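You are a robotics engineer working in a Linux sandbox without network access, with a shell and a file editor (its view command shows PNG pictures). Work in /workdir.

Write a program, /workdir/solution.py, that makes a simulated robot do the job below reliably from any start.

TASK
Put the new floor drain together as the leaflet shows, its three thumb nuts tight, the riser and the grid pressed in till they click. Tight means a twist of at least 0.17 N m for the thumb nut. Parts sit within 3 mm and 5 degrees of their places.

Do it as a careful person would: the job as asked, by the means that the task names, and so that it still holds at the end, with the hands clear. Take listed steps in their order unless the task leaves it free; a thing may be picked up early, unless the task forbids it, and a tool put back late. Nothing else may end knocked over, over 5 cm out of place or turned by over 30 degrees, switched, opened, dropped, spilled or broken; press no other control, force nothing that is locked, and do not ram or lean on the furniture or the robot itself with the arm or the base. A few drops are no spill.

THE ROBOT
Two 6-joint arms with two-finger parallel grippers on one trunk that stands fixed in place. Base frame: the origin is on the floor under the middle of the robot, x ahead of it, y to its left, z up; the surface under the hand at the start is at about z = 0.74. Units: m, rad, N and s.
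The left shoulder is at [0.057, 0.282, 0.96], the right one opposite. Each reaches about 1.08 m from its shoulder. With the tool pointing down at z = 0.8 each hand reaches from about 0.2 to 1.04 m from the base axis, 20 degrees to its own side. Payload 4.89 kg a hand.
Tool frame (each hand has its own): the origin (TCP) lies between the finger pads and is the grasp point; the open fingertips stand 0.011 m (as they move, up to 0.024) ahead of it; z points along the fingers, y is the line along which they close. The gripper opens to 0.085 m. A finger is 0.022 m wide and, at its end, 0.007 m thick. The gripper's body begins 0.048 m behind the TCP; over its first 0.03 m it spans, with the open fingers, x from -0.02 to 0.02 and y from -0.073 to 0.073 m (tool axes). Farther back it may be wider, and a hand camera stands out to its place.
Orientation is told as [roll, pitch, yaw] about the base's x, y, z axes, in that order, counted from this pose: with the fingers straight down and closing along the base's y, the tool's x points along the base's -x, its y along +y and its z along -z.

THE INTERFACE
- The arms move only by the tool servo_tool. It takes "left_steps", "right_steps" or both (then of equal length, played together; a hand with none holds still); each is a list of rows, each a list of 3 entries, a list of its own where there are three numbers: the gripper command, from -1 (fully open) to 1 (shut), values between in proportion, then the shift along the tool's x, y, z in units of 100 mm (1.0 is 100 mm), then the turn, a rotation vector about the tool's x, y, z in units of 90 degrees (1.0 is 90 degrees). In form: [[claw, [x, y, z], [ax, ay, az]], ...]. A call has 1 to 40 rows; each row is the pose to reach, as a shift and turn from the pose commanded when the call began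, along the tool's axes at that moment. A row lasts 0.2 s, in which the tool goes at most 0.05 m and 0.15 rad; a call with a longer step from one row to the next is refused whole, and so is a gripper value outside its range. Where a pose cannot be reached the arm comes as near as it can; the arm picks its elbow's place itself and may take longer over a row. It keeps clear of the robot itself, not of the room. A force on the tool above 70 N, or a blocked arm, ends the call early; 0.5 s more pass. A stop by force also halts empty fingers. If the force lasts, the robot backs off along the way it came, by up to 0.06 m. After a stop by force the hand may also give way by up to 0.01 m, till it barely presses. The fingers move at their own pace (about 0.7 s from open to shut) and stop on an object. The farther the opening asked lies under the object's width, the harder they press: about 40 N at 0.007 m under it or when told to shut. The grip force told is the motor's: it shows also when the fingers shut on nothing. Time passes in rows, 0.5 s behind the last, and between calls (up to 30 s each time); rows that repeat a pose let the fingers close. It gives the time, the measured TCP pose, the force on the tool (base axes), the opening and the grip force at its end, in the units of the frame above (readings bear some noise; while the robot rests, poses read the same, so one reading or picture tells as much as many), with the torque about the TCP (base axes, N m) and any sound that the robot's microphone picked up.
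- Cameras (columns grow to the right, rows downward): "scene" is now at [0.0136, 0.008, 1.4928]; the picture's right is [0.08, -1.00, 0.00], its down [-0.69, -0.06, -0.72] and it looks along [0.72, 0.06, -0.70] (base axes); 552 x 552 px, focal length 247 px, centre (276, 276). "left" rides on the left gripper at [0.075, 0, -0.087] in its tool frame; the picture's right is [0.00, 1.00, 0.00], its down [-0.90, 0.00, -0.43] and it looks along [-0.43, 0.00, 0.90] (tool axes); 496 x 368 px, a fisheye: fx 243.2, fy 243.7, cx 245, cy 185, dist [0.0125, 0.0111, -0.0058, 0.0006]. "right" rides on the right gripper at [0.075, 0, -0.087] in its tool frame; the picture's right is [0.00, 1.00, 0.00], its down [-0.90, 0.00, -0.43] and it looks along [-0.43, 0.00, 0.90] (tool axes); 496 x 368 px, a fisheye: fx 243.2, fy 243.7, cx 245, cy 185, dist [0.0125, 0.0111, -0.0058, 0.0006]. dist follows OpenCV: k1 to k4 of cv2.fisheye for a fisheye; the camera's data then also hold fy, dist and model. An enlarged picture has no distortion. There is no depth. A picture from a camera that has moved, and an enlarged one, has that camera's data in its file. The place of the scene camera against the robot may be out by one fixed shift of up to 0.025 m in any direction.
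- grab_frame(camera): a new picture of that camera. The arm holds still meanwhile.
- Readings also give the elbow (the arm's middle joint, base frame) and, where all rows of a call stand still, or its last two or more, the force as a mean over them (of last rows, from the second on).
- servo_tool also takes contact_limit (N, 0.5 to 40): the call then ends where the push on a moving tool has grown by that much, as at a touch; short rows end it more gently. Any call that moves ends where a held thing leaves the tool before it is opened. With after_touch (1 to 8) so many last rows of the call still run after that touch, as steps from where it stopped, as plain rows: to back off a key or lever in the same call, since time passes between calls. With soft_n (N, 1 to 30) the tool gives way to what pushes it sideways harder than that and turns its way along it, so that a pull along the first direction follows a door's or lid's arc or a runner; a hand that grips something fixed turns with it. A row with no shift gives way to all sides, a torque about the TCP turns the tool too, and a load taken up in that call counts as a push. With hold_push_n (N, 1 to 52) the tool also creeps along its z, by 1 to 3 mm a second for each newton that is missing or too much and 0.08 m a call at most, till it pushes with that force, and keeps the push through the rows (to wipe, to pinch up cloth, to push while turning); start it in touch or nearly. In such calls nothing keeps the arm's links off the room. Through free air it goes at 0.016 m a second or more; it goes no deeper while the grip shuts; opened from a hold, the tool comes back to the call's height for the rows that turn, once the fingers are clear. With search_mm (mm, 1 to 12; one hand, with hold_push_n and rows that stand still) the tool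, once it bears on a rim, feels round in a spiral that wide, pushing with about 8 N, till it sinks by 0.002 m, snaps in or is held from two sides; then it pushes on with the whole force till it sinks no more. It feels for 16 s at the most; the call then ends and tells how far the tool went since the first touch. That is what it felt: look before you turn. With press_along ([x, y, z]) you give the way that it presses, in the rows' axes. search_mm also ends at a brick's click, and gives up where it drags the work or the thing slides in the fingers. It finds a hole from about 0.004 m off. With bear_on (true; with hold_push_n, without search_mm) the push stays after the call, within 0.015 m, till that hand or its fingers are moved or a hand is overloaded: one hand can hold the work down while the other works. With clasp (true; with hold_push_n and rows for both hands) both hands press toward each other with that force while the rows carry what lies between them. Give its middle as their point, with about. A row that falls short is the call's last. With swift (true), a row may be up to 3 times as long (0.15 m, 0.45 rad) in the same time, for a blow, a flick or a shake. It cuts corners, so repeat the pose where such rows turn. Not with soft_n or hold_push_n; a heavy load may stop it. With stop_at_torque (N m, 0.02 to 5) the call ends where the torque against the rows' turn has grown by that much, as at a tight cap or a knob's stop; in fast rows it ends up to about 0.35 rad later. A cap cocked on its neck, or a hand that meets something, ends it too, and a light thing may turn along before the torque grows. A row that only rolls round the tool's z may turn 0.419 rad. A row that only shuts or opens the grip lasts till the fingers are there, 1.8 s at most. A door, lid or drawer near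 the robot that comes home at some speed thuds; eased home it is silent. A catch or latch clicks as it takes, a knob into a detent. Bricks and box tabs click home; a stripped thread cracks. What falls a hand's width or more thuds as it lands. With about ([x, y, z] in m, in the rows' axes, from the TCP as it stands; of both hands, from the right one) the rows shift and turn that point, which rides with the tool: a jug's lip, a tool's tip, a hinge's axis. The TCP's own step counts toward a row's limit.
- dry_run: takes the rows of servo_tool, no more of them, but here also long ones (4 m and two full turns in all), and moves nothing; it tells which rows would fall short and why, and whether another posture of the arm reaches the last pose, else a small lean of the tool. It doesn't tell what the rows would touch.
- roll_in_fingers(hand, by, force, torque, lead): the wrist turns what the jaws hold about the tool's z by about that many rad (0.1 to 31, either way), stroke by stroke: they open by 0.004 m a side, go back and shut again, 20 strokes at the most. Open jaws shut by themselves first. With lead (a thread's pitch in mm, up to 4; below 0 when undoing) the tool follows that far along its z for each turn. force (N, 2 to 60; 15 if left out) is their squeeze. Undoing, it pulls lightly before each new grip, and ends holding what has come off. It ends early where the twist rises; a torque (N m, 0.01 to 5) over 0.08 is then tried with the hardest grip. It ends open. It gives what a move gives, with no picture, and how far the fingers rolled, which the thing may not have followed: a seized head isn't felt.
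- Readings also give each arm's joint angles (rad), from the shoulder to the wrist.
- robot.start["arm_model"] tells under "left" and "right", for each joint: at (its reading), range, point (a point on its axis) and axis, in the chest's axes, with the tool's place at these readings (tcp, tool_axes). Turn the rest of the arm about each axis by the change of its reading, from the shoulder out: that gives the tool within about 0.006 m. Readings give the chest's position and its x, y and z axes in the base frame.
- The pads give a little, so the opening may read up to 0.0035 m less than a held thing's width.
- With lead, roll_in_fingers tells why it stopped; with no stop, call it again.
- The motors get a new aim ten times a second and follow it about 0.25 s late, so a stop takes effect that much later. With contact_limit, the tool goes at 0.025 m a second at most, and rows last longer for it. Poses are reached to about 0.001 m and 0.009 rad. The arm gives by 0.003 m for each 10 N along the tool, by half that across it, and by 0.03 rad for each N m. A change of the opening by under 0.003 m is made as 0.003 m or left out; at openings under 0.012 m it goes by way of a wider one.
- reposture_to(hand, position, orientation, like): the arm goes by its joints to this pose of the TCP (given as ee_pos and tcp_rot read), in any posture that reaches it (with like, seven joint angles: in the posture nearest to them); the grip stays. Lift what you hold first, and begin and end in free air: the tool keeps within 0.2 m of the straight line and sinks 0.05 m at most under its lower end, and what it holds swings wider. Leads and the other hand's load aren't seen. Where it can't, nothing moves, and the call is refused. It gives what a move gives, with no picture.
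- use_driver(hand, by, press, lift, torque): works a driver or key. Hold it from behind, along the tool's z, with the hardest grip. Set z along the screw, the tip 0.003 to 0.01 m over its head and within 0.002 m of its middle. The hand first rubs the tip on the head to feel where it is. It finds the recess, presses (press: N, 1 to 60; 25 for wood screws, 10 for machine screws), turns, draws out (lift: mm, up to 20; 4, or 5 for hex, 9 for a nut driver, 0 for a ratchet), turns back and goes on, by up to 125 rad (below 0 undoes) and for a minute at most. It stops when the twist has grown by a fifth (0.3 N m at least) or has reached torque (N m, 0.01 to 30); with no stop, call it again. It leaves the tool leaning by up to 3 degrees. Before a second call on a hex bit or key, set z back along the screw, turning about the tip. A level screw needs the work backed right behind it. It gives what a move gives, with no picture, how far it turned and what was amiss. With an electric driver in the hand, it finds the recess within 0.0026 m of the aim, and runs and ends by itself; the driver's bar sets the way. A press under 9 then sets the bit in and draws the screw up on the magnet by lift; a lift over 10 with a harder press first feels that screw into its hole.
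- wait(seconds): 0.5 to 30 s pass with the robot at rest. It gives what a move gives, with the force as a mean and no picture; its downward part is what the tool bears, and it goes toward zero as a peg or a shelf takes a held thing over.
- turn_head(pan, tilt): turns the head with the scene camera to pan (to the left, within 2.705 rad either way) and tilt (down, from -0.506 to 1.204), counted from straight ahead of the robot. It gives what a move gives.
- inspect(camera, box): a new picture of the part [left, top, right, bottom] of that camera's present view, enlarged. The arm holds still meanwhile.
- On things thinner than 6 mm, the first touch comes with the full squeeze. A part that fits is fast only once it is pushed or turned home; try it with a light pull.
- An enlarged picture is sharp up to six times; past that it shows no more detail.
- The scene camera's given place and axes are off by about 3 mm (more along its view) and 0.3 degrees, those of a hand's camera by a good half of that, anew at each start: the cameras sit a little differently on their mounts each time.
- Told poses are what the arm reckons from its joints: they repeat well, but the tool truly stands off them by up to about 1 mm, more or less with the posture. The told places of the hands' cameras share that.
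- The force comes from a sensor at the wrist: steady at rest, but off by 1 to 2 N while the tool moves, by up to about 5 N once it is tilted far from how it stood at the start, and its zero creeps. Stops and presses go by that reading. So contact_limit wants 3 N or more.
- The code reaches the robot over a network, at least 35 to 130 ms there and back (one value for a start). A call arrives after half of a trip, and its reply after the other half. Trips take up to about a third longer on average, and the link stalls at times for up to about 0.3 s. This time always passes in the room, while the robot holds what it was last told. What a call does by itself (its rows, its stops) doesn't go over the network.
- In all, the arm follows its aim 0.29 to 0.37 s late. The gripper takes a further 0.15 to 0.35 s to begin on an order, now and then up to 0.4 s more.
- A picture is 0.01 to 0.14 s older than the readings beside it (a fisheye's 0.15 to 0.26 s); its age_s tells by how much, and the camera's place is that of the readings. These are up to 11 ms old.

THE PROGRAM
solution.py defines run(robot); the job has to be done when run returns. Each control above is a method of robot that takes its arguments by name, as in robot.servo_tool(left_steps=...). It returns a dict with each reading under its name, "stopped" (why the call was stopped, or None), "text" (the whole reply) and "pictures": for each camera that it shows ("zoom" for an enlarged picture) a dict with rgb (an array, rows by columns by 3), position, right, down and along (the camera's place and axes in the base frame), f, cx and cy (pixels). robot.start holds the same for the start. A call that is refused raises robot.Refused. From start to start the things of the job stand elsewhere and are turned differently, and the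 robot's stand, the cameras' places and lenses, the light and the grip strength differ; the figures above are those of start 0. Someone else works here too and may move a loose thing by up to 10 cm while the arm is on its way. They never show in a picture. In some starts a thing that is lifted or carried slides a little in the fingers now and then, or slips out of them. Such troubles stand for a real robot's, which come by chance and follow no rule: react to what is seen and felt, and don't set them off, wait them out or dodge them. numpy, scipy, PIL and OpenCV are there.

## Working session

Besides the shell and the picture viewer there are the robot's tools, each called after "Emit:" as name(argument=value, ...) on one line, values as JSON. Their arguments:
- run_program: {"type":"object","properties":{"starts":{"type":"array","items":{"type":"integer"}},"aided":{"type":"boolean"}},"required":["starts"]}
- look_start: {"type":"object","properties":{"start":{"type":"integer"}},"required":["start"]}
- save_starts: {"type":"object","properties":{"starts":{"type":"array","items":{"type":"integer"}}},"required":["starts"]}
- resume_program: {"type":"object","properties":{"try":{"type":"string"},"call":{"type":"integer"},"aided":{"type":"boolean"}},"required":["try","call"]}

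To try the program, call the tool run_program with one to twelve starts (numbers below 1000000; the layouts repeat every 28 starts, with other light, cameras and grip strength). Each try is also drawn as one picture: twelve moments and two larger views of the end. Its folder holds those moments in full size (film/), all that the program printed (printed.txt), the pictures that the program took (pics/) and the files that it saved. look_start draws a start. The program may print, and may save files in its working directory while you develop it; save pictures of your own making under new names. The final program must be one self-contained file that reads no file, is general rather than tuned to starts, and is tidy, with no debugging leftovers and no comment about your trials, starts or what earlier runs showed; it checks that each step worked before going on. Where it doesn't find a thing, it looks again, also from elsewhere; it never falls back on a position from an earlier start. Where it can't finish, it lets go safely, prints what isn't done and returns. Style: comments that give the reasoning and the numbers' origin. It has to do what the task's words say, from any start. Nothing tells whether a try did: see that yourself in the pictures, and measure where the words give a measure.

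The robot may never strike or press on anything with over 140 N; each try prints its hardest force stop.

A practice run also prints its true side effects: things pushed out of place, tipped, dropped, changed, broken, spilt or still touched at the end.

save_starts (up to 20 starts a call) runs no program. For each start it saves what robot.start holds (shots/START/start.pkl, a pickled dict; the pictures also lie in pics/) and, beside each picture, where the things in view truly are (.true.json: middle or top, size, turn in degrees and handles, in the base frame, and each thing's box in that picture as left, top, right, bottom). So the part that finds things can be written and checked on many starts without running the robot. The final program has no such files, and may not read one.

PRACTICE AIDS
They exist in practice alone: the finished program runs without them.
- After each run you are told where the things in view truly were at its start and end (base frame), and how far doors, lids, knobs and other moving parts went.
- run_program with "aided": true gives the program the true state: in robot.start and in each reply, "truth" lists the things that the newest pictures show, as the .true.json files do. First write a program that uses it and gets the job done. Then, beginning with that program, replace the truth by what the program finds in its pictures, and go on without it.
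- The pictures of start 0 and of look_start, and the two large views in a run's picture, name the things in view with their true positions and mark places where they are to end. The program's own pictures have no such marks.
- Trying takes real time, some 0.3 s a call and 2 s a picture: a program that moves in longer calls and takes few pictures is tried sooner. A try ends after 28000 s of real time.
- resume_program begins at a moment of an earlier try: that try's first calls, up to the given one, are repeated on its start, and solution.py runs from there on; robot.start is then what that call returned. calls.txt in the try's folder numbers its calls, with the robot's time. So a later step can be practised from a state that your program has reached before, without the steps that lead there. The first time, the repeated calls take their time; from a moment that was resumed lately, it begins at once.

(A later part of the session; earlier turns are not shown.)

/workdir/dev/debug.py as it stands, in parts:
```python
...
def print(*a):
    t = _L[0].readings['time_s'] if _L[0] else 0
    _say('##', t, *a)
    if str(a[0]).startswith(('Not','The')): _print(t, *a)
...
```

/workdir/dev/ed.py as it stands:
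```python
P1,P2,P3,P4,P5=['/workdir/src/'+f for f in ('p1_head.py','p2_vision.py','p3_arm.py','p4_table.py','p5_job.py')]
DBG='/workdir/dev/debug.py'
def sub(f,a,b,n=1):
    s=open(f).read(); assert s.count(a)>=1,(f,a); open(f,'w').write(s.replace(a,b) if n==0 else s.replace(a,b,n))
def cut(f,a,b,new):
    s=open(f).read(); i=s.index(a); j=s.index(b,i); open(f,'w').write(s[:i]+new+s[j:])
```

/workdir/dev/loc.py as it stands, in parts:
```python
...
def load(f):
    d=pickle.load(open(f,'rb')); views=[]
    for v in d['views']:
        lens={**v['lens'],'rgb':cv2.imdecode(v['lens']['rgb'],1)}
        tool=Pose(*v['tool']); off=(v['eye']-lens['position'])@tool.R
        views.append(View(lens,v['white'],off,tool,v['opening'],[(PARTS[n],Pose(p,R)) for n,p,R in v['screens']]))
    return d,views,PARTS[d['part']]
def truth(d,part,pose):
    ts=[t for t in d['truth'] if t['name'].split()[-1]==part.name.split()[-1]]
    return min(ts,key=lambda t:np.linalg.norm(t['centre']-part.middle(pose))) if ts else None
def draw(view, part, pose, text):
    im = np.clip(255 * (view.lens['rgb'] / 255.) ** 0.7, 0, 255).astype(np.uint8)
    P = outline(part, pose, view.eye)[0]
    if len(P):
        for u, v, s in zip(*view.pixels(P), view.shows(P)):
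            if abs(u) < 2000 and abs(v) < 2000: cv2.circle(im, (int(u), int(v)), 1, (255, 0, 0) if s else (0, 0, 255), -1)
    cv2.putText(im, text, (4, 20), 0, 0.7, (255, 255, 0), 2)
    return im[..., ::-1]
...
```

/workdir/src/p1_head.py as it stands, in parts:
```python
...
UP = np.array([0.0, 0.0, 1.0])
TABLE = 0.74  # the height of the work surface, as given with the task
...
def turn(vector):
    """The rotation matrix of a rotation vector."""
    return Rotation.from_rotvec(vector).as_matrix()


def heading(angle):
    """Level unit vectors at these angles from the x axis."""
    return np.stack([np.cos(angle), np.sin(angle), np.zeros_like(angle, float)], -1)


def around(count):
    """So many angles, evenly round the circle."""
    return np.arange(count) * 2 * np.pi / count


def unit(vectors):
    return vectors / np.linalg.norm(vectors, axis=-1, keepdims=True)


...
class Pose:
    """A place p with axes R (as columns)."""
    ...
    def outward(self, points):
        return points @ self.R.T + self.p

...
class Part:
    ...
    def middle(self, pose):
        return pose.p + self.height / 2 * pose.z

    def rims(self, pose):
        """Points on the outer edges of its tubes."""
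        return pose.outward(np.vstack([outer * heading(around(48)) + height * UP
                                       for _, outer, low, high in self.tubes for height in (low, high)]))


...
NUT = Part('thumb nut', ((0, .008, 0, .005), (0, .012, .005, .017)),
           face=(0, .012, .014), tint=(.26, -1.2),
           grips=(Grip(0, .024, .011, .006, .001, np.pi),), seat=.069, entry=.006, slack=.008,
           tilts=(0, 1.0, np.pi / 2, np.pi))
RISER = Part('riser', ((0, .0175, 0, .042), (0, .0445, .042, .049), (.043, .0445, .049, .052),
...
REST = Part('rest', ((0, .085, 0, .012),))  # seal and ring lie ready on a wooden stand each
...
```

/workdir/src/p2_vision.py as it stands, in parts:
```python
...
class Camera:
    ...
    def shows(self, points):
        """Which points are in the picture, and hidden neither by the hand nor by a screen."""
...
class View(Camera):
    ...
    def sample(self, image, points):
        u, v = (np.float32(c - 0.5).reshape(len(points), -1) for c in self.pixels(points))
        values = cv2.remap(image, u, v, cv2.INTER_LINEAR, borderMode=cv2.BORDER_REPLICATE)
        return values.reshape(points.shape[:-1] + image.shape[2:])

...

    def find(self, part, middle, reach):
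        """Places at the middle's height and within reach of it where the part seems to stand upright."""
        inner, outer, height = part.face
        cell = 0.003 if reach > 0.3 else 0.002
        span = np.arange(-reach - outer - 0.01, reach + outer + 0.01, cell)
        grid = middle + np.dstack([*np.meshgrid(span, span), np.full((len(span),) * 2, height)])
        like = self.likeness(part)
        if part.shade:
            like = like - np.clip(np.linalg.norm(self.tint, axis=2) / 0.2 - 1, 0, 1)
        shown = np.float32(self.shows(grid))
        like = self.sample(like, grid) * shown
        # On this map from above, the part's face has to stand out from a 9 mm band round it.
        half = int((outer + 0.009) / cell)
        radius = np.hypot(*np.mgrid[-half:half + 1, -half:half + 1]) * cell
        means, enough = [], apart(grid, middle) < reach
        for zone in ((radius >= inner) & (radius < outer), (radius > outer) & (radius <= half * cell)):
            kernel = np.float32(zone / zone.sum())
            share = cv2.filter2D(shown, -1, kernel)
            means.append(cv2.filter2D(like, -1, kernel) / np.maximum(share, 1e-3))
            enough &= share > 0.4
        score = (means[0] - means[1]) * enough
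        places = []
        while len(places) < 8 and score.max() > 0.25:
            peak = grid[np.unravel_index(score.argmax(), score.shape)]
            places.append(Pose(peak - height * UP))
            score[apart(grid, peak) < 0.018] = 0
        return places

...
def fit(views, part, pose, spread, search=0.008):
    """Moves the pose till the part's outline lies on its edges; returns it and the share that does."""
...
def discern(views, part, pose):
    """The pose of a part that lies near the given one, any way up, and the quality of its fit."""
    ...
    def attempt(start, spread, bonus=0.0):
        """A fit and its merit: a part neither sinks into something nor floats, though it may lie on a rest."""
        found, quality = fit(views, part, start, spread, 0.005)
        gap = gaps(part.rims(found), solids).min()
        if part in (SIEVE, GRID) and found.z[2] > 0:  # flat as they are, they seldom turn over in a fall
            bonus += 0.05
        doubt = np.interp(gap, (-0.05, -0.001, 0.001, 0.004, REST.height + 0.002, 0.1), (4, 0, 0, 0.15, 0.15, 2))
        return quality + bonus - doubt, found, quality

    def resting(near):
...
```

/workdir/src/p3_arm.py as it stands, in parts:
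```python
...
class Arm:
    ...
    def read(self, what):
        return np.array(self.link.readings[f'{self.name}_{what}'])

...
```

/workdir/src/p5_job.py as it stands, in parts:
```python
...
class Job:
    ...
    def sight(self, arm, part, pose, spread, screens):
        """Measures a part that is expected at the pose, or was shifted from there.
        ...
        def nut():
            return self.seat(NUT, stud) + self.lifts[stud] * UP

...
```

```bash
cd /workdir; cp -r src src_bak3; ./sm 029_start57 | tail -40; P="nut" python dev/loc.py '029*' -v
```

```text
66 outlet -0 -90.0  plan l0 0.0/0.0  plan l0 1.0/1.0
123 d64 cup q=0.91 [0.873,0.170,0.762] tilt=0.0 err [-0.1 0.2 0.2] tilt 0  plan l0 0.0/0.0
143 DROP cup near 0.038
179 d98 cup q=0.86 [0.821,0.047,0.772] tilt=90.0 err [0.2 1.3 0.9] tilt 90
195 d105 cup q=0.80 [0.821,0.047,0.772] tilt=90.0 err [0.4 1. 0.4] tilt 90  plan l3 0.0/1.5
235 d124 cup q=0.92 [0.769,0.277,0.761] tilt=0.0 err [0.2 0.6 -0.1] tilt 0  plan l0 0.0/0.0 263 gap 0.3
279 d152 cup q=0.87 [0.820,0.050,0.766] tilt=0.0 err [0.3 0.2 0.4] tilt 0  plan r0 0.0/0.0
302 DROP seal near 0.104
338 d187 seal q=0.81 [0.861,-0.030,0.777] tilt=38.4 err [0.5 0.5 -0.1] tilt 38  plan r1 0.1/0.5
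375 d204 seal q=0.96 [0.723,-0.054,0.741] tilt=0.0 err [0.1 0.7 -0.2] tilt 0  plan r0 0.0/0.0 395 gap 2.1
414 d226 seal q=0.86 [0.820,0.050,0.799] tilt=0.0 err [0.3 0.4 1.1] tilt 0  plan l0 0.0/0.0
437 DROP ring near 0.015
472 d260 ring q=0.80 [0.83,0.041,0.818] tilt=0.0 err [0. 1.2 -0.5] tilt 0  plan l0 0.0/0.0 492 gap 0.7
508 d280 ring q=0.87 [0.820,0.049,0.804] tilt=0.0 err [0.3 0.7 -0.7] tilt 0  plan l0 0.0/0.0
527 DROP nut near 0.089
564 d311 nut q=0.71 [0.729,0.054,0.747] tilt=0.0 err [1.2 0.7 -3.1] tilt 52  plan r0 0.0/0.0 593 slide [1. 0.1 0. ] 0.36 597 gap 4.5 603 pull 2.0  plan l0 0.0/0.0
634 DROP nut low
670 d365 nut q=0.86 [0.808,0.199,0.747] tilt=0.0 err [-0.4 0.9 -0.5] tilt 0  plan l0 0.0/0.0 688 slide [-0. 0.2 -0. ] 0.72 692 gap 4.7 695 pull 3.1  plan l0 0.1/0.1  plan l0 0.0/0.0
745 DROP nut low
781 d431 nut q=0.74 [0.879,0.179,0.747] tilt=0.0 err [-1.8 -0.6 -3.1] tilt 52  plan l0 0.0/0.0 798 slide [-0.1 0.2 -0. ] 0.57
835 d463 nut q=0.48 [0.926,0.014,0.747] tilt=180.0 err [4.5 0.3 -4.2] tilt 90
862 d471 nut q=0.72 [0.921,0.015,0.750] tilt=90.0 err [-0.4 1.6 -1.6] tilt 90
862 LA: there is no way to take hold of the nut.
899 d488 nut q=0.69 [0.921,0.015,0.750] tilt=90.0 err [-0.5 1.3 -1.3] tilt 90
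899 LA: there is no way to take hold of the nut.
941 d505 nut q=0.62 [0.922,0.014,0.749] tilt=90.0 err [-0. 0.8 -2.4] tilt 90
941 LA: there is no way to take hold of the nut.
979 d522 nut q=0.70 [0.921,0.015,0.750] tilt=90.0 err [-0.3 1.3 -1.6] tilt 90
979 LA: there is no way to take hold of the nut.
1009 d539 nut q=0.68 [0.921,0.015,0.750] tilt=90.0 err [-0.3 1.1 -1.7] tilt 90
1009 LA: there is no way to take hold of the nut.
1047 d556 nut q=0.71 [0.921,0.015,0.750] tilt=90.0 err [-0.2 1.1 -1.7] tilt 90
1047 LA: there is no way to take hold of the nut.
1085 d573 nut q=0.74 [0.922,0.015,0.749] tilt=90.0 err [0. 1.3 -2.2] tilt 90
1085 LA: there is no way to take hold of the nut.
1123 d590 nut q=0.72 [0.922,0.015,0.75] tilt=90.0 err [0.1 1.1 -2. ] tilt 90
1123 LA: there is no way to take hold of the nut.
1133 Not done
ok  029_56:307 nut q=0.61 e=[-0.4 -0.7  0.5] tilt 180/180 z=0.748 7s
ok  029_56:314 nut q=0.85 e=[ 0.1 -0.4  0.1] tilt 180/180 z=0.748 3s
ok  029_56:347 nut q=0.85 e=[-0.4 -0.5  0.9] tilt 0/0 z=0.748 2s
ok  029_56:391 nut q=0.71 e=[ 0.1 -0.7 -0.9] tilt 91/90 z=0.752 8s
ok  029_56:409 nut q=0.86 e=[ 0.4 -0.6  0.5] tilt 0/0 z=0.748 2s
ok  029_56:442 nut q=0.88 e=[-0.1 -0.9  0.7] tilt 0/0 z=0.748 2s
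BAD 029_57:311 nut q=0.71 e=[ 1.2  0.7 -3.1] tilt 0/52 z=0.751 8s
ok  029_57:365 nut q=0.86 e=[-0.4  0.9 -0.5] tilt 0/0 z=0.748 2s
BAD 029_57:431 nut q=0.74 e=[-1.8 -0.6 -3.1] tilt 0/52 z=0.751 3s
BAD 029_57:463 nut q=0.48 e=[ 4.5  0.3 -4.2] tilt 180/90 z=0.752 7s
ok  029_57:471 nut q=0.72 e=[-0.4  1.6 -1.6] tilt 90/90 z=0.752 8s
ok  029_57:488 nut q=0.69 e=[-0.5  1.3 -1.3] tilt 90/90 z=0.752 8s
ok  029_57:505 nut q=0.62 e=[-0.   0.8 -2.4] tilt 90/90 z=0.752 8s
ok  029_57:522 nut q=0.70 e=[-0.3  1.3 -1.6] tilt 90/90 z=0.752 3s
ok  029_57:539 nut q=0.68 e=[-0.3  1.1 -1.7] tilt 90/90 z=0.752 8s
ok  029_57:556 nut q=0.71 e=[-0.2  1.1 -1.7] tilt 90/90 z=0.752 8s
ok  029_57:573 nut q=0.74 e=[ 0.   1.3 -2.2] tilt 90/90 z=0.752 8s
ok  029_57:590 nut q=0.72 e=[ 0.1  1.1 -2. ] tilt 90/90 z=0.752 8s
ok  029_58:309 nut q=0.79 e=[ 0.9 -0.8  1.3] tilt 0/0 z=0.748 3s
ok  029_58:343 nut q=0.86 e=[ 0.1 -0.3 -0. ] tilt 0/0 z=0.748 3s
BAD 029_58:402 nut q=0.18 e=[ 2.6 -5.6  0.3] tilt 90/90 z=0.752 4s
BAD 029_58:419 nut q=0.17 e=[-204.  -445.7   -0.2] tilt 90/90 z=0.752 9s
BAD 029_58:436 nut q=0.29 e=[-126.9 -126.5  -68.6] tilt 57/0 z=0.821 8s
BAD 029_58:443 nut q=0.00 e=[-108.8 -130.9  -58.1] tilt 57/0 z=0.821 8s
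BAD 029_58:460 nut q=0.00 e=[-194.5 -274.9    0. ] tilt 57/90 z=0.752 9s
BAD 029_58:477 nut q=0.00 e=[-176.2 -419.7    0.1] tilt 90/90 z=0.752 8s
BAD 029_58:494 nut q=0.18 e=[-222.6 -365.7    4.5] tilt 90/90 z=0.752 9s
BAD 029_58:511 nut q=0.21 e=[-239.8 -329.3    0.1] tilt 57/90 z=0.752 8s
BAD 029_58:518 nut q=0.46 e=[-230.2 -317.6  107.2] tilt 48/90 z=0.752 8s
BAD 029_58:535 nut q=0.05 e=[-191.5 -415.     1.2] tilt 90/90 z=0.752 8s
BAD 029_58:542 nut q=0.17 e=[-185.6 -390.1   75.3] tilt 90/90 z=0.752 9s
BAD 029_58:559 nut q=0.00 e=[-180.7 -332.2    0.7] tilt 90/90 z=0.752 8s
ok  029_59:249 nut q=0.86 e=[-0.1 -1.  -1. ] tilt 0/0 z=0.748 3s
BAD 029_59:301 nut q=0.60 e=[ 1.  -1.1 -3.5] tilt 0/53 z=0.751 8s
BAD 029_59:335 nut q=0.31 e=[   1.6 -123.4    3.7] tilt 57/53 z=0.751 8s
BAD 029_59:342 nut q=0.32 e=[   2.1 -123.4    4.7] tilt 69/53 z=0.751 9s
BAD 029_59:359 nut q=0.48 e=[-1.2 -0.6 -0.6] tilt 90/90 z=0.752 8s
ok  029_59:376 nut q=0.51 e=[-1.1 -1.5 -1.7] tilt 90/90 z=0.752 8s
ok  029_59:400 nut q=0.55 e=[-0.2 -1.5 -1.2] tilt 90/90 z=0.752 8s
BAD 029_59:423 nut q=0.49 e=[ 0.  -2.  -1.3] tilt 90/90 z=0.752 7s
ok  029_59:430 nut q=0.61 e=[-0.5 -1.  -1.9] tilt 90/90 z=0.752 8s
ok  029_59:448 nut q=0.88 e=[-0.3 -0.9 -0.3] tilt 0/0 z=0.748 3s
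ok  029_59:492 nut q=0.89 e=[-1.2 -1.5 -0.7] tilt 0/0 z=0.748 3s
ok  029_60:248 nut q=0.84 e=[-0.2 -0.5 -1. ] tilt 0/0 z=0.748 3s
ok  029_60:275 nut q=0.83 e=[ 0.1  0.2 -1.1] tilt 0/0 z=0.748 3s
ok  029_60:283 nut q=0.87 e=[-0.5  1.1  0.2] tilt 0/0 z=0.748 3s
BAD 029_60:342 nut q=0.17 e=[195.   -1.2 -60.9] tilt 57/0 z=0.821 8s
BAD 029_60:359 nut q=0.15 e=[-141.2 -236.4    4.4] tilt 57/0 z=0.748 9s
BAD 029_60:376 nut q=0.01 e=[-157.6   87.6  -68.5] tilt 90/0 z=0.821 8s
BAD 029_60:393 nut q=0.19 e=[-134.3 -274.4   15.3] tilt 90/0 z=0.748 9s
BAD 029_60:410 nut q=0.00 e=[-89.6  53.9   4. ] tilt 90/0 z=0.748 8s
BAD 029_60:427 nut q=0.00 e=[ -84.4 -339.2    4. ] tilt 90/0 z=0.748 9s
BAD 029_60:444 nut q=0.00 e=[-104.5   87.6    4. ] tilt 90/0 z=0.748 8s
BAD 029_60:461 nut q=0.15 e=[-140.1 -232.3    3.3] tilt 57/0 z=0.748 9s
BAD 029_60:478 nut q=0.12 e=[-122.6 -367.5    4.9] tilt 90/0 z=0.748 9s
ok  029_61:242 nut q=0.70 e=[-0.4 -0.9 -0.8] tilt 0/0 z=0.748 8s
ok  029_61:315 nut q=0.82 e=[-0.3 -0.2 -0.4] tilt 0/0 z=0.817 3s
ok  029_61:383 nut q=0.72 e=[-0.8 -0.3 -1.7] tilt 0/0 z=0.823 8s
ok  029_62:263 nut q=0.85 e=[ 0.1  1.1 -2.1] tilt 180/180 z=0.748 3s
ok  029_62:283 nut q=0.68 e=[-0.2  1.6 -2.3] tilt 93/90 z=0.752 8s
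ok  029_62:301 nut q=0.85 e=[ 0.1  1.  -0.4] tilt 0/0 z=0.748 3s
ok  029_62:358 nut q=0.74 e=[ 0.2  1.  -1.6] tilt 180/180 z=0.748 5s
ok  029_62:365 nut q=0.86 e=[ 0.1  0.8 -1.8] tilt 180/180 z=0.748 3s
ok  029_62:386 nut q=0.62 e=[-0.2  0.6 -0.7] tilt 90/90 z=0.752 8s
ok  029_62:405 nut q=0.87 e=[-0.   0.8 -0.5] tilt 0/0 z=0.748 2s
ok  029_62:469 nut q=0.70 e=[ 0.6  0.3 -1.2] tilt 57/52 z=0.751 8s
ok  029_62:487 nut q=0.88 e=[ 0.4  1.4 -0.3] tilt 0/0 z=0.748 3s
ok  029_64:357 nut q=0.71 e=[-0.7  0.6 -0.6] tilt 57/53 z=0.751 8s
ok  029_64:425 nut q=0.71 e=[ 0.5  0.8 -1. ] tilt 0/0 z=0.748 7s
BAD 029_64:433 nut q=0.85 e=[0.6 0.  2.8] tilt 173/0 z=0.748 3s
BAD 029_64:455 nut q=0.52 e=[-1.5 -0.7  1.4] tilt 140/90 z=0.752 8s
ok  029_64:475 nut q=0.70 e=[ 0.7  0.9 -1. ] tilt 57/53 z=0.751 8s
BAD 029_64:540 nut q=0.18 e=[-229.6 -258.6  -68.6] tilt 90/0 z=0.821 9s
BAD 029_64:557 nut q=0.58 e=[ 0.6  1.  -2.6] tilt 90/90 z=0.752 8s
ok  029_64:575 nut q=0.89 e=[ 0.2  0.8 -1.4] tilt 0/0 z=0.748 2s
ok  029_64:610 nut q=0.82 e=[0.  0.4 0. ] tilt 0/0 z=0.817 3s
ok  029_66:285 nut q=0.85 e=[-0.8  0.7 -1.2] tilt 0/0 z=0.817 3s
ok  029_66:342 nut q=0.77 e=[-0.7  1.  -1.9] tilt 180/180 z=0.748 3s
ok  029_66:365 nut q=0.57 e=[-0.6  0.6 -1.8] tilt 180/180 z=0.748 7s
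ok  029_66:372 nut q=0.88 e=[-0.3  0.9 -1.8] tilt 180/180 z=0.748 3s
ok  029_66:392 nut q=0.58 e=[ 0.   0.3 -2.3] tilt 90/90 z=0.752 9s
ok  029_66:410 nut q=0.88 e=[0.5 0.3 0.2] tilt 0/0 z=0.748 3s
BAD 029_66:470 nut q=0.55 e=[ 0.2  1.1 -1. ] tilt 57/90 z=0.752 9s
BAD 029_66:477 nut q=0.51 e=[-0.4  3.2  0.5] tilt 166/90 z=0.752 8s
ok  029_66:495 nut q=0.89 e=[-1.1  1.1 -0.7] tilt 0/0 z=0.748 2s
ok  029_69:354 nut q=0.79 e=[-0.6 -0.1 -2.6] tilt 180/180 z=0.748 3s
ok  029_69:361 nut q=0.67 e=[-0.2 -0.1 -2. ] tilt 180/180 z=0.748 8s
ok  029_69:383 nut q=0.65 e=[-0.2 -0.2 -2.3] tilt 89/90 z=0.752 8s
ok  029_69:401 nut q=0.81 e=[-0.6 -0.6 -0.1] tilt 0/0 z=0.748 2s
BAD 029_69:457 nut q=0.00 e=[ 42.4 -78.   40.5] tilt 90/0 z=0.821 5s
ok  029_69:474 nut q=0.56 e=[-0.7 -0.  -0.8] tilt 90/90 z=0.752 8s
ok  029_69:504 nut q=0.79 e=[-0.2 -0.4 -1. ] tilt 0/0 z=0.748 3s
ok  029_69:552 nut q=0.62 e=[ 0.8 -0.2 -1. ] tilt 57/53 z=0.751 8s
ok  029_69:571 nut q=0.89 e=[-0.6  0.3 -0.4] tilt 0/0 z=0.748 2s
58 of 94
```

```bash
cd /workdir; S=1200 python - <<'E'
import cv2, numpy as np
ims=[cv2.imread(f'/tmp/loc/{n}.jpg') for n in ['029_57_311','029_57_431','029_59_301']]
cv2.imwrite('/tmp/m.jpg',np.vstack(ims))
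E
```

```text
(no output)
```

View /tmp/m.jpg

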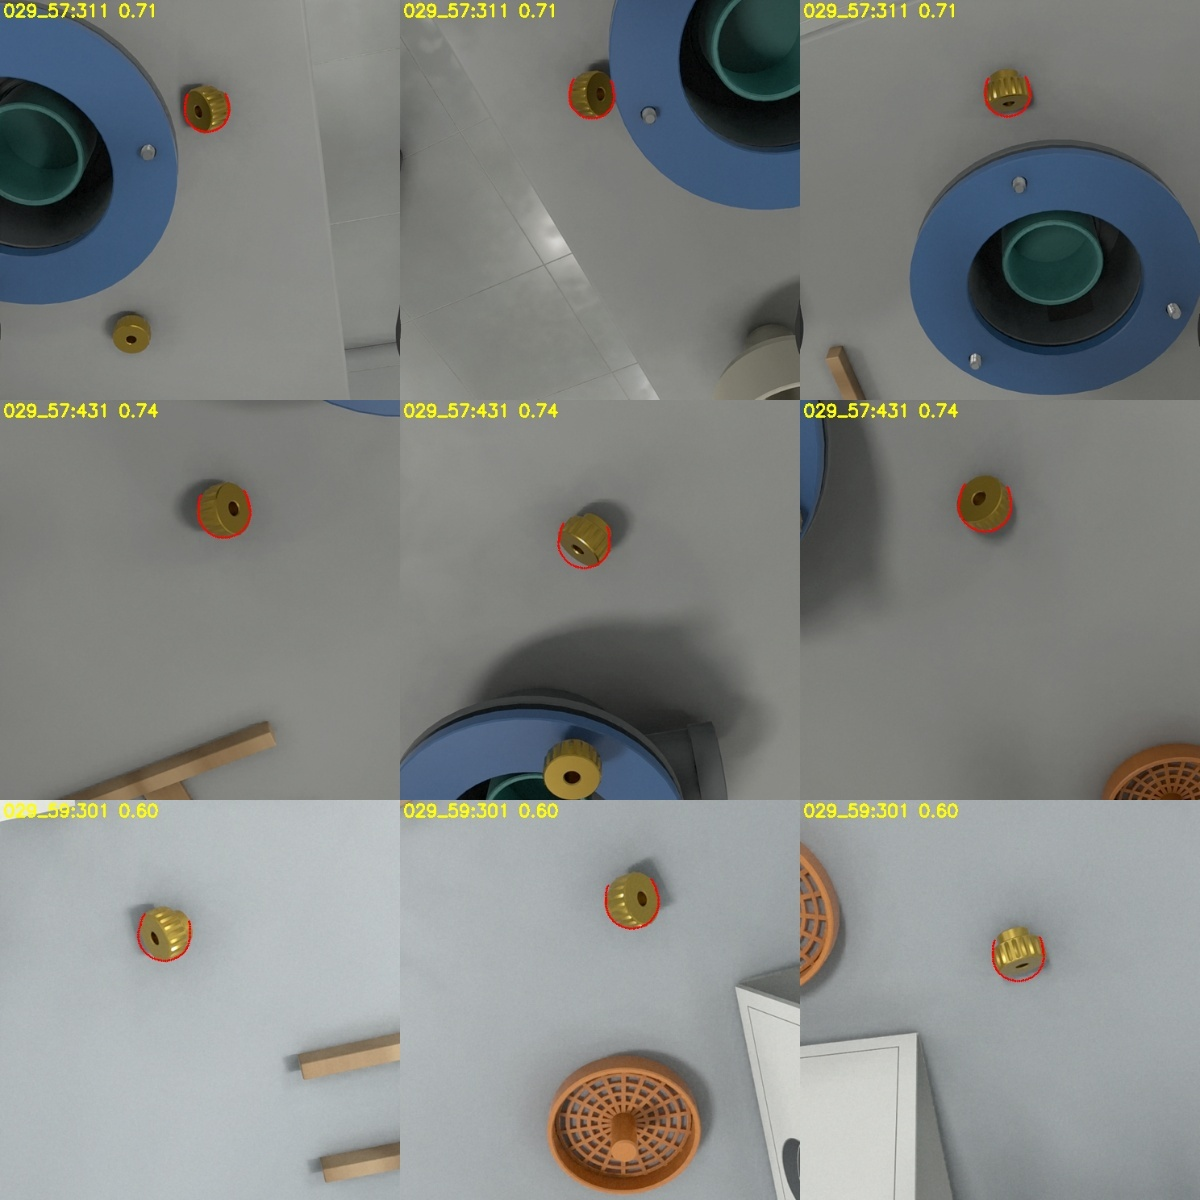

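```bash
cd /workdir; python - <<'E'
exec(open('/workdir/dev/ed.py').read())
sub(P1,"tilts=(0, 1.0, np.pi / 2, np.pi))","tilts=(0, 0.91, np.pi / 2, np.pi))")
sub(P2,'''    def find(self, part, middle, reach):''','''    def bore(self, nut):
        """Whether a nut's dark bore shows where it should: 1 if so, -1 if not, 0 if neither end is in sight."""
        facing = unit(self.eye - NUT.middle(nut)) @ nut.z
        hole, face = (nut.outward(radius * heading(around(12)) + NUT.height * UP * (facing > 0)) for radius in (0.001, 0.0055))
        darker = np.mean(self.sample(self.light, face) - self.sample(self.light, hole))
        return np.clip(darker / 0.3 - 1, -1, 1) * np.clip(2 * abs(facing) - 0.3, 0, 1) * self.shows(face).mean()

    def find(self, part, middle, reach):''')
sub(P2,'''            bonus += 0.05
''','''            bonus += 0.05
        if part is NUT:  # it has much the same outline any way up, but the bore shows where its axis is
            bonus += 0.2 * np.mean([view.bore(found) for view in views])
''')
E
cat > dev/nuts.py <<'E'
# nut cases where the nut is in view
import sys; sys.argv=['x']
exec(open('/workdir/dev/loc.py').read().split("if __name__")[0])
from multiprocessing import Pool
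fs=[]
for f in sorted(glob.glob('/workdir/runs/0[23]*/loc_*.pkl')):
    d=pickle.load(open(f,'rb'))
    if d['part']=='thumb nut' and d['truth']:
        t=truth(d,NUT,Pose(*d['pose']))
        if t and np.linalg.norm(t['centre']-NUT.middle(Pose(*d['pose'])))<0.08 and f.split('/')[3][:3]>=os.environ.get('FROM','029'): fs.append(f)
res=Pool(2).map(one,fs,1)
for ok,s in res:
    if not ok or os.environ.get('V'): print('ok ' if ok else 'BAD',s)
print(sum(ok for ok,_ in res),'of',len(res))
E
python dev/nuts.py
```

```text
BAD 029_59:359 nut q=0.48 e=[-1.2 -0.6 -0.6] tilt 90/90 z=0.752 8s
BAD 029_59:423 nut q=0.49 e=[ 0.  -2.  -1.3] tilt 90/90 z=0.752 6s
BAD 029_64:557 nut q=0.57 e=[ 0.6  1.  -2.6] tilt 90/90 z=0.752 8s
43 of 46
```

```bash
cd /workdir; sed -i 's/<0.08 and/<0.12 and/' dev/nuts.py; V=1 python dev/nuts.py | awk '{print $1,$2,$4,$5,$6,$7,$8,$9,$10,$11}' | grep "BAD\|/5[23]\|of\|/90" | cut -c1-80
```

```text
ok 029_56:391 q=0.71 e=[ 0.1 -0.7 -0.9] tilt 91/90 z=0.752
BAD 029_57:431 q=0.69 e=[-1.8 -0.7 2.5] tilt 162/52 z=0.751 8s
BAD 029_57:463 q=0.49 e=[ 1.9 1.9 -1.8] tilt 52/90 z=0.752
ok 029_57:471 q=0.69 e=[-0.4 1.5 -1.6] tilt 90/90 z=0.752 9s
ok 029_57:488 q=0.69 e=[-0.5 1.3 -1.3] tilt 90/90 z=0.752 8s
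ok 029_57:505 q=0.63 e=[-0. 0.8 -2.4] tilt 90/90 z=0.752 9s
ok 029_57:522 q=0.70 e=[-0.3 1.3 -1.6] tilt 90/90 z=0.752 3s
ok 029_57:539 q=0.68 e=[-0.3 1.1 -1.7] tilt 90/90 z=0.752 9s
ok 029_57:556 q=0.71 e=[-0.2 1.1 -1.7] tilt 90/90 z=0.752 9s
ok 029_57:573 q=0.74 e=[ 0. 1.3 -2.2] tilt 90/90 z=0.752
ok 029_57:590 q=0.72 e=[ 0.1 1.1 -2. ] tilt 90/90
BAD 029_59:301 q=0.59 e=[-0.4 -1.6 -2.4] tilt 52/53 z=0.751 9s
BAD 029_59:359 q=0.48 e=[-1.2 -0.6 -0.6] tilt 90/90 z=0.752 9s
ok 029_59:376 q=0.52 e=[-1.1 -1.4 -1.8] tilt 90/90 z=0.752 9s
ok 029_59:400 q=0.55 e=[-0.2 -1.5 -1.2] tilt 90/90 z=0.752 9s
BAD 029_59:423 q=0.49 e=[ 0. -2. -1.3] tilt 90/90 z=0.752
ok 029_59:430 q=0.61 e=[-0.5 -1. -1.9] tilt 90/90 z=0.752 8s
BAD 029_60:410 q=0.00 e=[-86.9 53.7 4.8] tilt 90/0 z=0.748 9s
ok 029_62:283 q=0.68 e=[-0.2 1.6 -2.3] tilt 93/90 z=0.752 9s
ok 029_62:386 q=0.62 e=[-0.2 0.6 -0.7] tilt 90/90 z=0.752 9s
ok 029_62:469 q=0.70 e=[ 0.4 0.2 -1.1] tilt 58/52 z=0.751
ok 029_64:357 q=0.66 e=[-0.4 0.5 -1.9] tilt 52/53 z=0.751 8s
ok 029_64:455 q=0.53 e=[ 0.5 0.2 -2.5] tilt 90/90 z=0.752
ok 029_64:475 q=0.61 e=[ 0.6 0.6 -1.9] tilt 52/53 z=0.751
BAD 029_64:557 q=0.57 e=[ 0.6 1. -2.6] tilt 90/90 z=0.752
ok 029_66:392 q=0.58 e=[ 0. 0.3 -2.3] tilt 90/90 z=0.752
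ok 029_66:477 q=0.62 e=[-0.3 0.9 -2.6] tilt 88/90 z=0.752 8s
ok 029_69:383 q=0.59 e=[-0.2 -0.3 -2.2] tilt 90/90 z=0.752 8s
BAD 029_69:457 q=0.00 e=[-26.5 73.8 114.9] tilt 180/90 z=0.752 3s
ok 029_69:474 q=0.55 e=[-0.6 -0.1 -0.7] tilt 90/90 z=0.752 7s
ok 029_69:552 q=0.60 e=[ 0.7 0.1 -2.2] tilt 52/53 z=0.751
49 of        
```

```bash
cd /workdir; cat > /tmp/t.py <<'E'
import sys; a=sys.argv[1:]; sys.argv=['x']
exec(open('/workdir/dev/loc.py').read().split("if __name__")[0])
for name in a:
    r,n=name.split(':')
    d,views,part=load(f'/workdir/runs/{r.replace("_","_start")}/loc_{n}.pkl')
    pose,q=discern(views,part,Pose(*d['pose'])); t=truth(d,part,pose)
    print(name,t['centre'],t['tilt'])
    mid=np.array(t['centre']); out=[]
    for tilt in NUT.tilts:
      best=[]
      for yaw in around(16 if 0<tilt<3 else 1):
        s=Pose((0,0,0),turn(tilt*heading(yaw))); s+= [*(mid-NUT.middle(s))[:2], TABLE-NUT.rims(s)[:,2].min()]
        f,q=fit(views,NUT,s,(0.01,0.01,float(os.environ.get('Z',0.005)),1e-4,1e-4,.4),0.005)
        b=[v.bore(f) for v in views]
        best.append((q+0.2*np.mean(b),q,np.round(b,2),(NUT.middle(f)-mid)*1e3,np.degrees(np.arctan2(f.z[1],f.z[0])),f))
      best.sort(key=lambda x:-x[0])
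      for x in best[:2]: print(f'  tilt {tilt:.2f} m={x[0]:.2f} q={x[1]:.2f}',x[2],x[3],round(x[4]))
      if tilt==0.91: cv2.imwrite(f'/tmp/loc/t_{r}_{n}.jpg',np.hstack([cv2.resize(draw(v,part,best[0][5],name),(400,400)) for v in views]))
E
python /tmp/t.py 029_57:431 029_57:311 029_59:301; Z=0.0001 python /tmp/t.py 029_57:431 029_57:311 029_59:301
```

```text
029_57:431 [0.881, 0.18, 0.751] 52
  tilt 0.00 m=0.54 q=0.74 [-1. -1. -1.] [-1.7 -0.6 -3.1] -146
  tilt 0.91 m=0.83 q=0.67 [1.  0.5 1. ] [-0.   0.4 -2.2] -149
  tilt 0.91 m=0.83 q=0.66 [1.  0.5 1. ] [-0.1  0.6 -2.4] -152
  tilt 1.57 m=0.51 q=0.53 [-0.  -0.2 -0.1] [ 0.   0.8 -0.6] -140
  tilt 1.57 m=0.47 q=0.48 [-0.  -0.  -0.2] [ 0.6 -1.5 -1.1] 158
  tilt 3.14 m=0.50 q=0.70 [-1. -1. -1.] [-1.7 -0.6  1.7] 32
029_57:311 [0.728, 0.054, 0.751] 52
  tilt 0.00 m=0.63 q=0.72 [-0.2 -0.3 -1. ] [ 1.2  0.8 -3.3] -34
  tilt 0.91 m=0.87 q=0.72 [0.8 1.  0.4] [ 0.1  1.  -2.3] -7
  tilt 0.91 m=0.86 q=0.70 [0.9 1.  0.4] [ 0.1  1.  -2.2] -9
  tilt 1.57 m=0.50 q=0.51 [-0.1 -0.1 -0. ] [ 0.2 -0.8 -0.3] 38
  tilt 1.57 m=0.49 q=0.51 [-0.  -0.1 -0.1] [-0.1  0.   0.4] 21
  tilt 3.14 m=0.72 q=0.68 [0.4 0.1 0.1] [1.2 0.9 1.1] -69
029_59:301 [0.89, 0.229, 0.751] 53
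  tilt 0.00 m=0.40 q=0.60 [-1. -1. -1.] [ 1.  -1.1 -3.5] -5
  tilt 0.91 m=0.74 q=0.61 [0.7 1.  0.3] [-0.5 -1.6 -2.4] 16
  tilt 0.91 m=0.73 q=0.60 [0.7 1.  0.3] [-0.4 -1.6 -2.5] 13
  tilt 1.57 m=0.46 q=0.49 [-0.2 -0.2 -0.1] [ 0.1 -2.2  1.5] 52
  tilt 1.57 m=0.43 q=0.46 [-0.1 -0.1 -0.2] [-0.4 -1.9  1.5] 36
  tilt 3.14 m=0.40 q=0.59 [-1.  -1.  -0.8] [ 1.  -1.1  1.2] -176
029_57:431 [0.881, 0.18, 0.751] 52
  tilt 0.00 m=0.53 q=0.73 [-1. -1. -1.] [-1.8 -0.6 -2.5] -135
  tilt 0.91 m=0.63 q=0.53 [ 1.  -0.5  1. ] [-0.8  0.1  0.6] -149
  tilt 0.91 m=0.62 q=0.52 [ 1.  -0.5  1. ] [-0.8  0.1  0.6] -151
  tilt 1.57 m=0.46 q=0.47 [-0.  -0.  -0.2] [-0.2 -1.7  1. ] 147
  tilt 1.57 m=0.44 q=0.45 [ 0.  -0.2 -0. ] [-0.   1.3  1. ] -140
  tilt 3.14 m=0.29 q=0.49 [-1. -1. -1.] [-0.7 -0.8 -2.5] -159
029_57:311 [0.728, 0.054, 0.751] 52
  tilt 0.00 m=0.58 q=0.67 [-0.2 -0.3 -1. ] [ 1.2  0.6 -2.5] -104
  tilt 0.91 m=0.70 q=0.55 [0.8 1.  0.5] [-0.   0.3  0.6] 2
  tilt 0.91 m=0.66 q=0.51 [1.  0.9 0.4] [0.4 1.1 0.6] -22
  tilt 1.57 m=0.49 q=0.51 [-0.  -0.1 -0.1] [0.  0.1 1. ] 22
  tilt 1.57 m=0.47 q=0.49 [-0.1 -0.1 -0. ] [ 0.3 -0.5  1. ] 39
  tilt 3.14 m=0.44 q=0.53 [-0.3 -0.1 -1. ] [ 0.9  0.4 -2.5] 14
029_59:301 [0.89, 0.229, 0.751] 53
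  tilt 0.00 m=0.39 q=0.59 [-1. -1. -1.] [ 1.  -1.  -2.5] 7
  tilt 0.91 m=0.61 q=0.48 [0.7 1.  0.3] [-1.4 -1.7  0.6] 16
  tilt 0.91 m=0.60 q=0.47 [0.6 1.  0.3] [-1.4 -1.8  0.6] 21
  tilt 1.57 m=0.45 q=0.48 [-0.2 -0.2 -0. ] [ 0.1 -2.3  1. ] 51
  tilt 1.57 m=0.41 q=0.43 [-0.1 -0.1 -0.1] [-0.4 -2.   1. ] 36
  tilt 3.14 m=0.24 q=0.44 [-1. -1. -1.] [ 0.7 -1.4 -2.5] -4
```

```bash
cd /workdir; python - <<'E'
exec(open('/workdir/dev/ed.py').read())
sub(P2,'''        doubt = np.interp(gap, (-0.05, -0.001, 0.001, 0.004, REST.height + 0.002, 0.1), (4, 0, 0, 0.15, 0.15, 2))
''','''        sunk = -0.003 if part is NUT else -0.001  # a nut's knurled edge looks rounded off
        doubt = np.interp(gap, (-0.05, sunk, 0.001, 0.004, REST.height + 0.002, 0.1), (4, 0, 0, 0.15, 0.15, 2))
''')
E
sed -i 's/<0.12 and/<0.2 and/' dev/nuts.py; FROM=020 V=1 python dev/nuts.py > /tmp/n.txt; grep -c . /tmp/n.txt; grep "BAD\|/5[23]\|of" /tmp/n.txt | cut -c1-90
```

```text
112
BAD 025_7:473 nut q=0.78 e=[ 0.6 -0.2 -0.4] tilt 7/0 z=0.817 3s
BAD 025_7:499 nut q=0.59 e=[ 0.6 -0.8 -2.9] tilt 52/52 z=0.82 7s
BAD 026_32:169 nut q=0.00 e=[ 5.7 93.6  4. ] tilt 90/0 z=0.748 7s
BAD 026_35:197 nut q=0.00 e=[ 64.9 -55.8   0.5] tilt 0/0 z=0.748 2s
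BAD 026_36:167 nut q=0.01 e=[ 75.1 -41.4   4. ] tilt 90/0 z=0.748 8s
ok  029_57:311 nut q=0.72 e=[ 0.1  1.  -2.3] tilt 52/52 z=0.751 5s
ok  029_57:431 nut q=0.67 e=[-0.   0.4 -2.2] tilt 52/52 z=0.751 6s
BAD 029_57:463 nut q=0.46 e=[ 1.4  0.3 -2.9] tilt 90/90 z=0.752 8s
BAD 029_58:402 nut q=0.18 e=[ 2.6 -5.6  0.3] tilt 90/90 z=0.752 4s
BAD 029_58:436 nut q=0.29 e=[-129.5 -124.3  -69.5] tilt 90/0 z=0.821 9s
BAD 029_58:443 nut q=0.00 e=[-120.5 -125.5  -59.9] tilt 90/0 z=0.821 9s
BAD 029_59:301 nut q=0.60 e=[-0.4 -1.6 -2.5] tilt 52/53 z=0.751 9s
BAD 029_59:335 nut q=0.36 e=[   0.6 -123.     4.7] tilt 52/53 z=0.751 9s
BAD 029_59:342 nut q=0.32 e=[   2.5 -123.     5.1] tilt 74/53 z=0.751 9s
BAD 029_59:423 nut q=0.49 e=[ 0.  -2.  -1.3] tilt 90/90 z=0.752 6s
BAD 029_60:342 nut q=0.16 e=[195.2   7.1 -70.7] tilt 90/0 z=0.821 8s
BAD 029_60:410 nut q=0.00 e=[-79.5  61.5   4. ] tilt 90/0 z=0.748 8s
BAD 029_60:444 nut q=0.00 e=[-87.5  88.6   3.8] tilt 90/0 z=0.748 8s
ok  029_62:469 nut q=0.67 e=[ 0.6  0.5 -2.5] tilt 52/52 z=0.751 8s
ok  029_64:357 nut q=0.66 e=[-0.4  0.5 -1.9] tilt 52/53 z=0.751 8s
ok  029_64:475 nut q=0.60 e=[ 0.6  0.6 -1.9] tilt 52/53 z=0.751 8s
BAD 029_64:557 nut q=0.57 e=[ 0.6  1.  -2.6] tilt 90/90 z=0.752 8s
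BAD 029_66:470 nut q=0.63 e=[-0.8  1.4 -2.8] tilt 90/90 z=0.752 8s
BAD 029_66:477 nut q=0.60 e=[-0.4  0.7 -2.9] tilt 90/90 z=0.752 8s
BAD 029_69:457 nut q=0.00 e=[-26.5  73.8 114.9] tilt 180/90 z=0.752 3s
ok  029_69:552 nut q=0.60 e=[ 0.7  0.1 -2.2] tilt 52/53 z=0.751 8s
91 of 111
```

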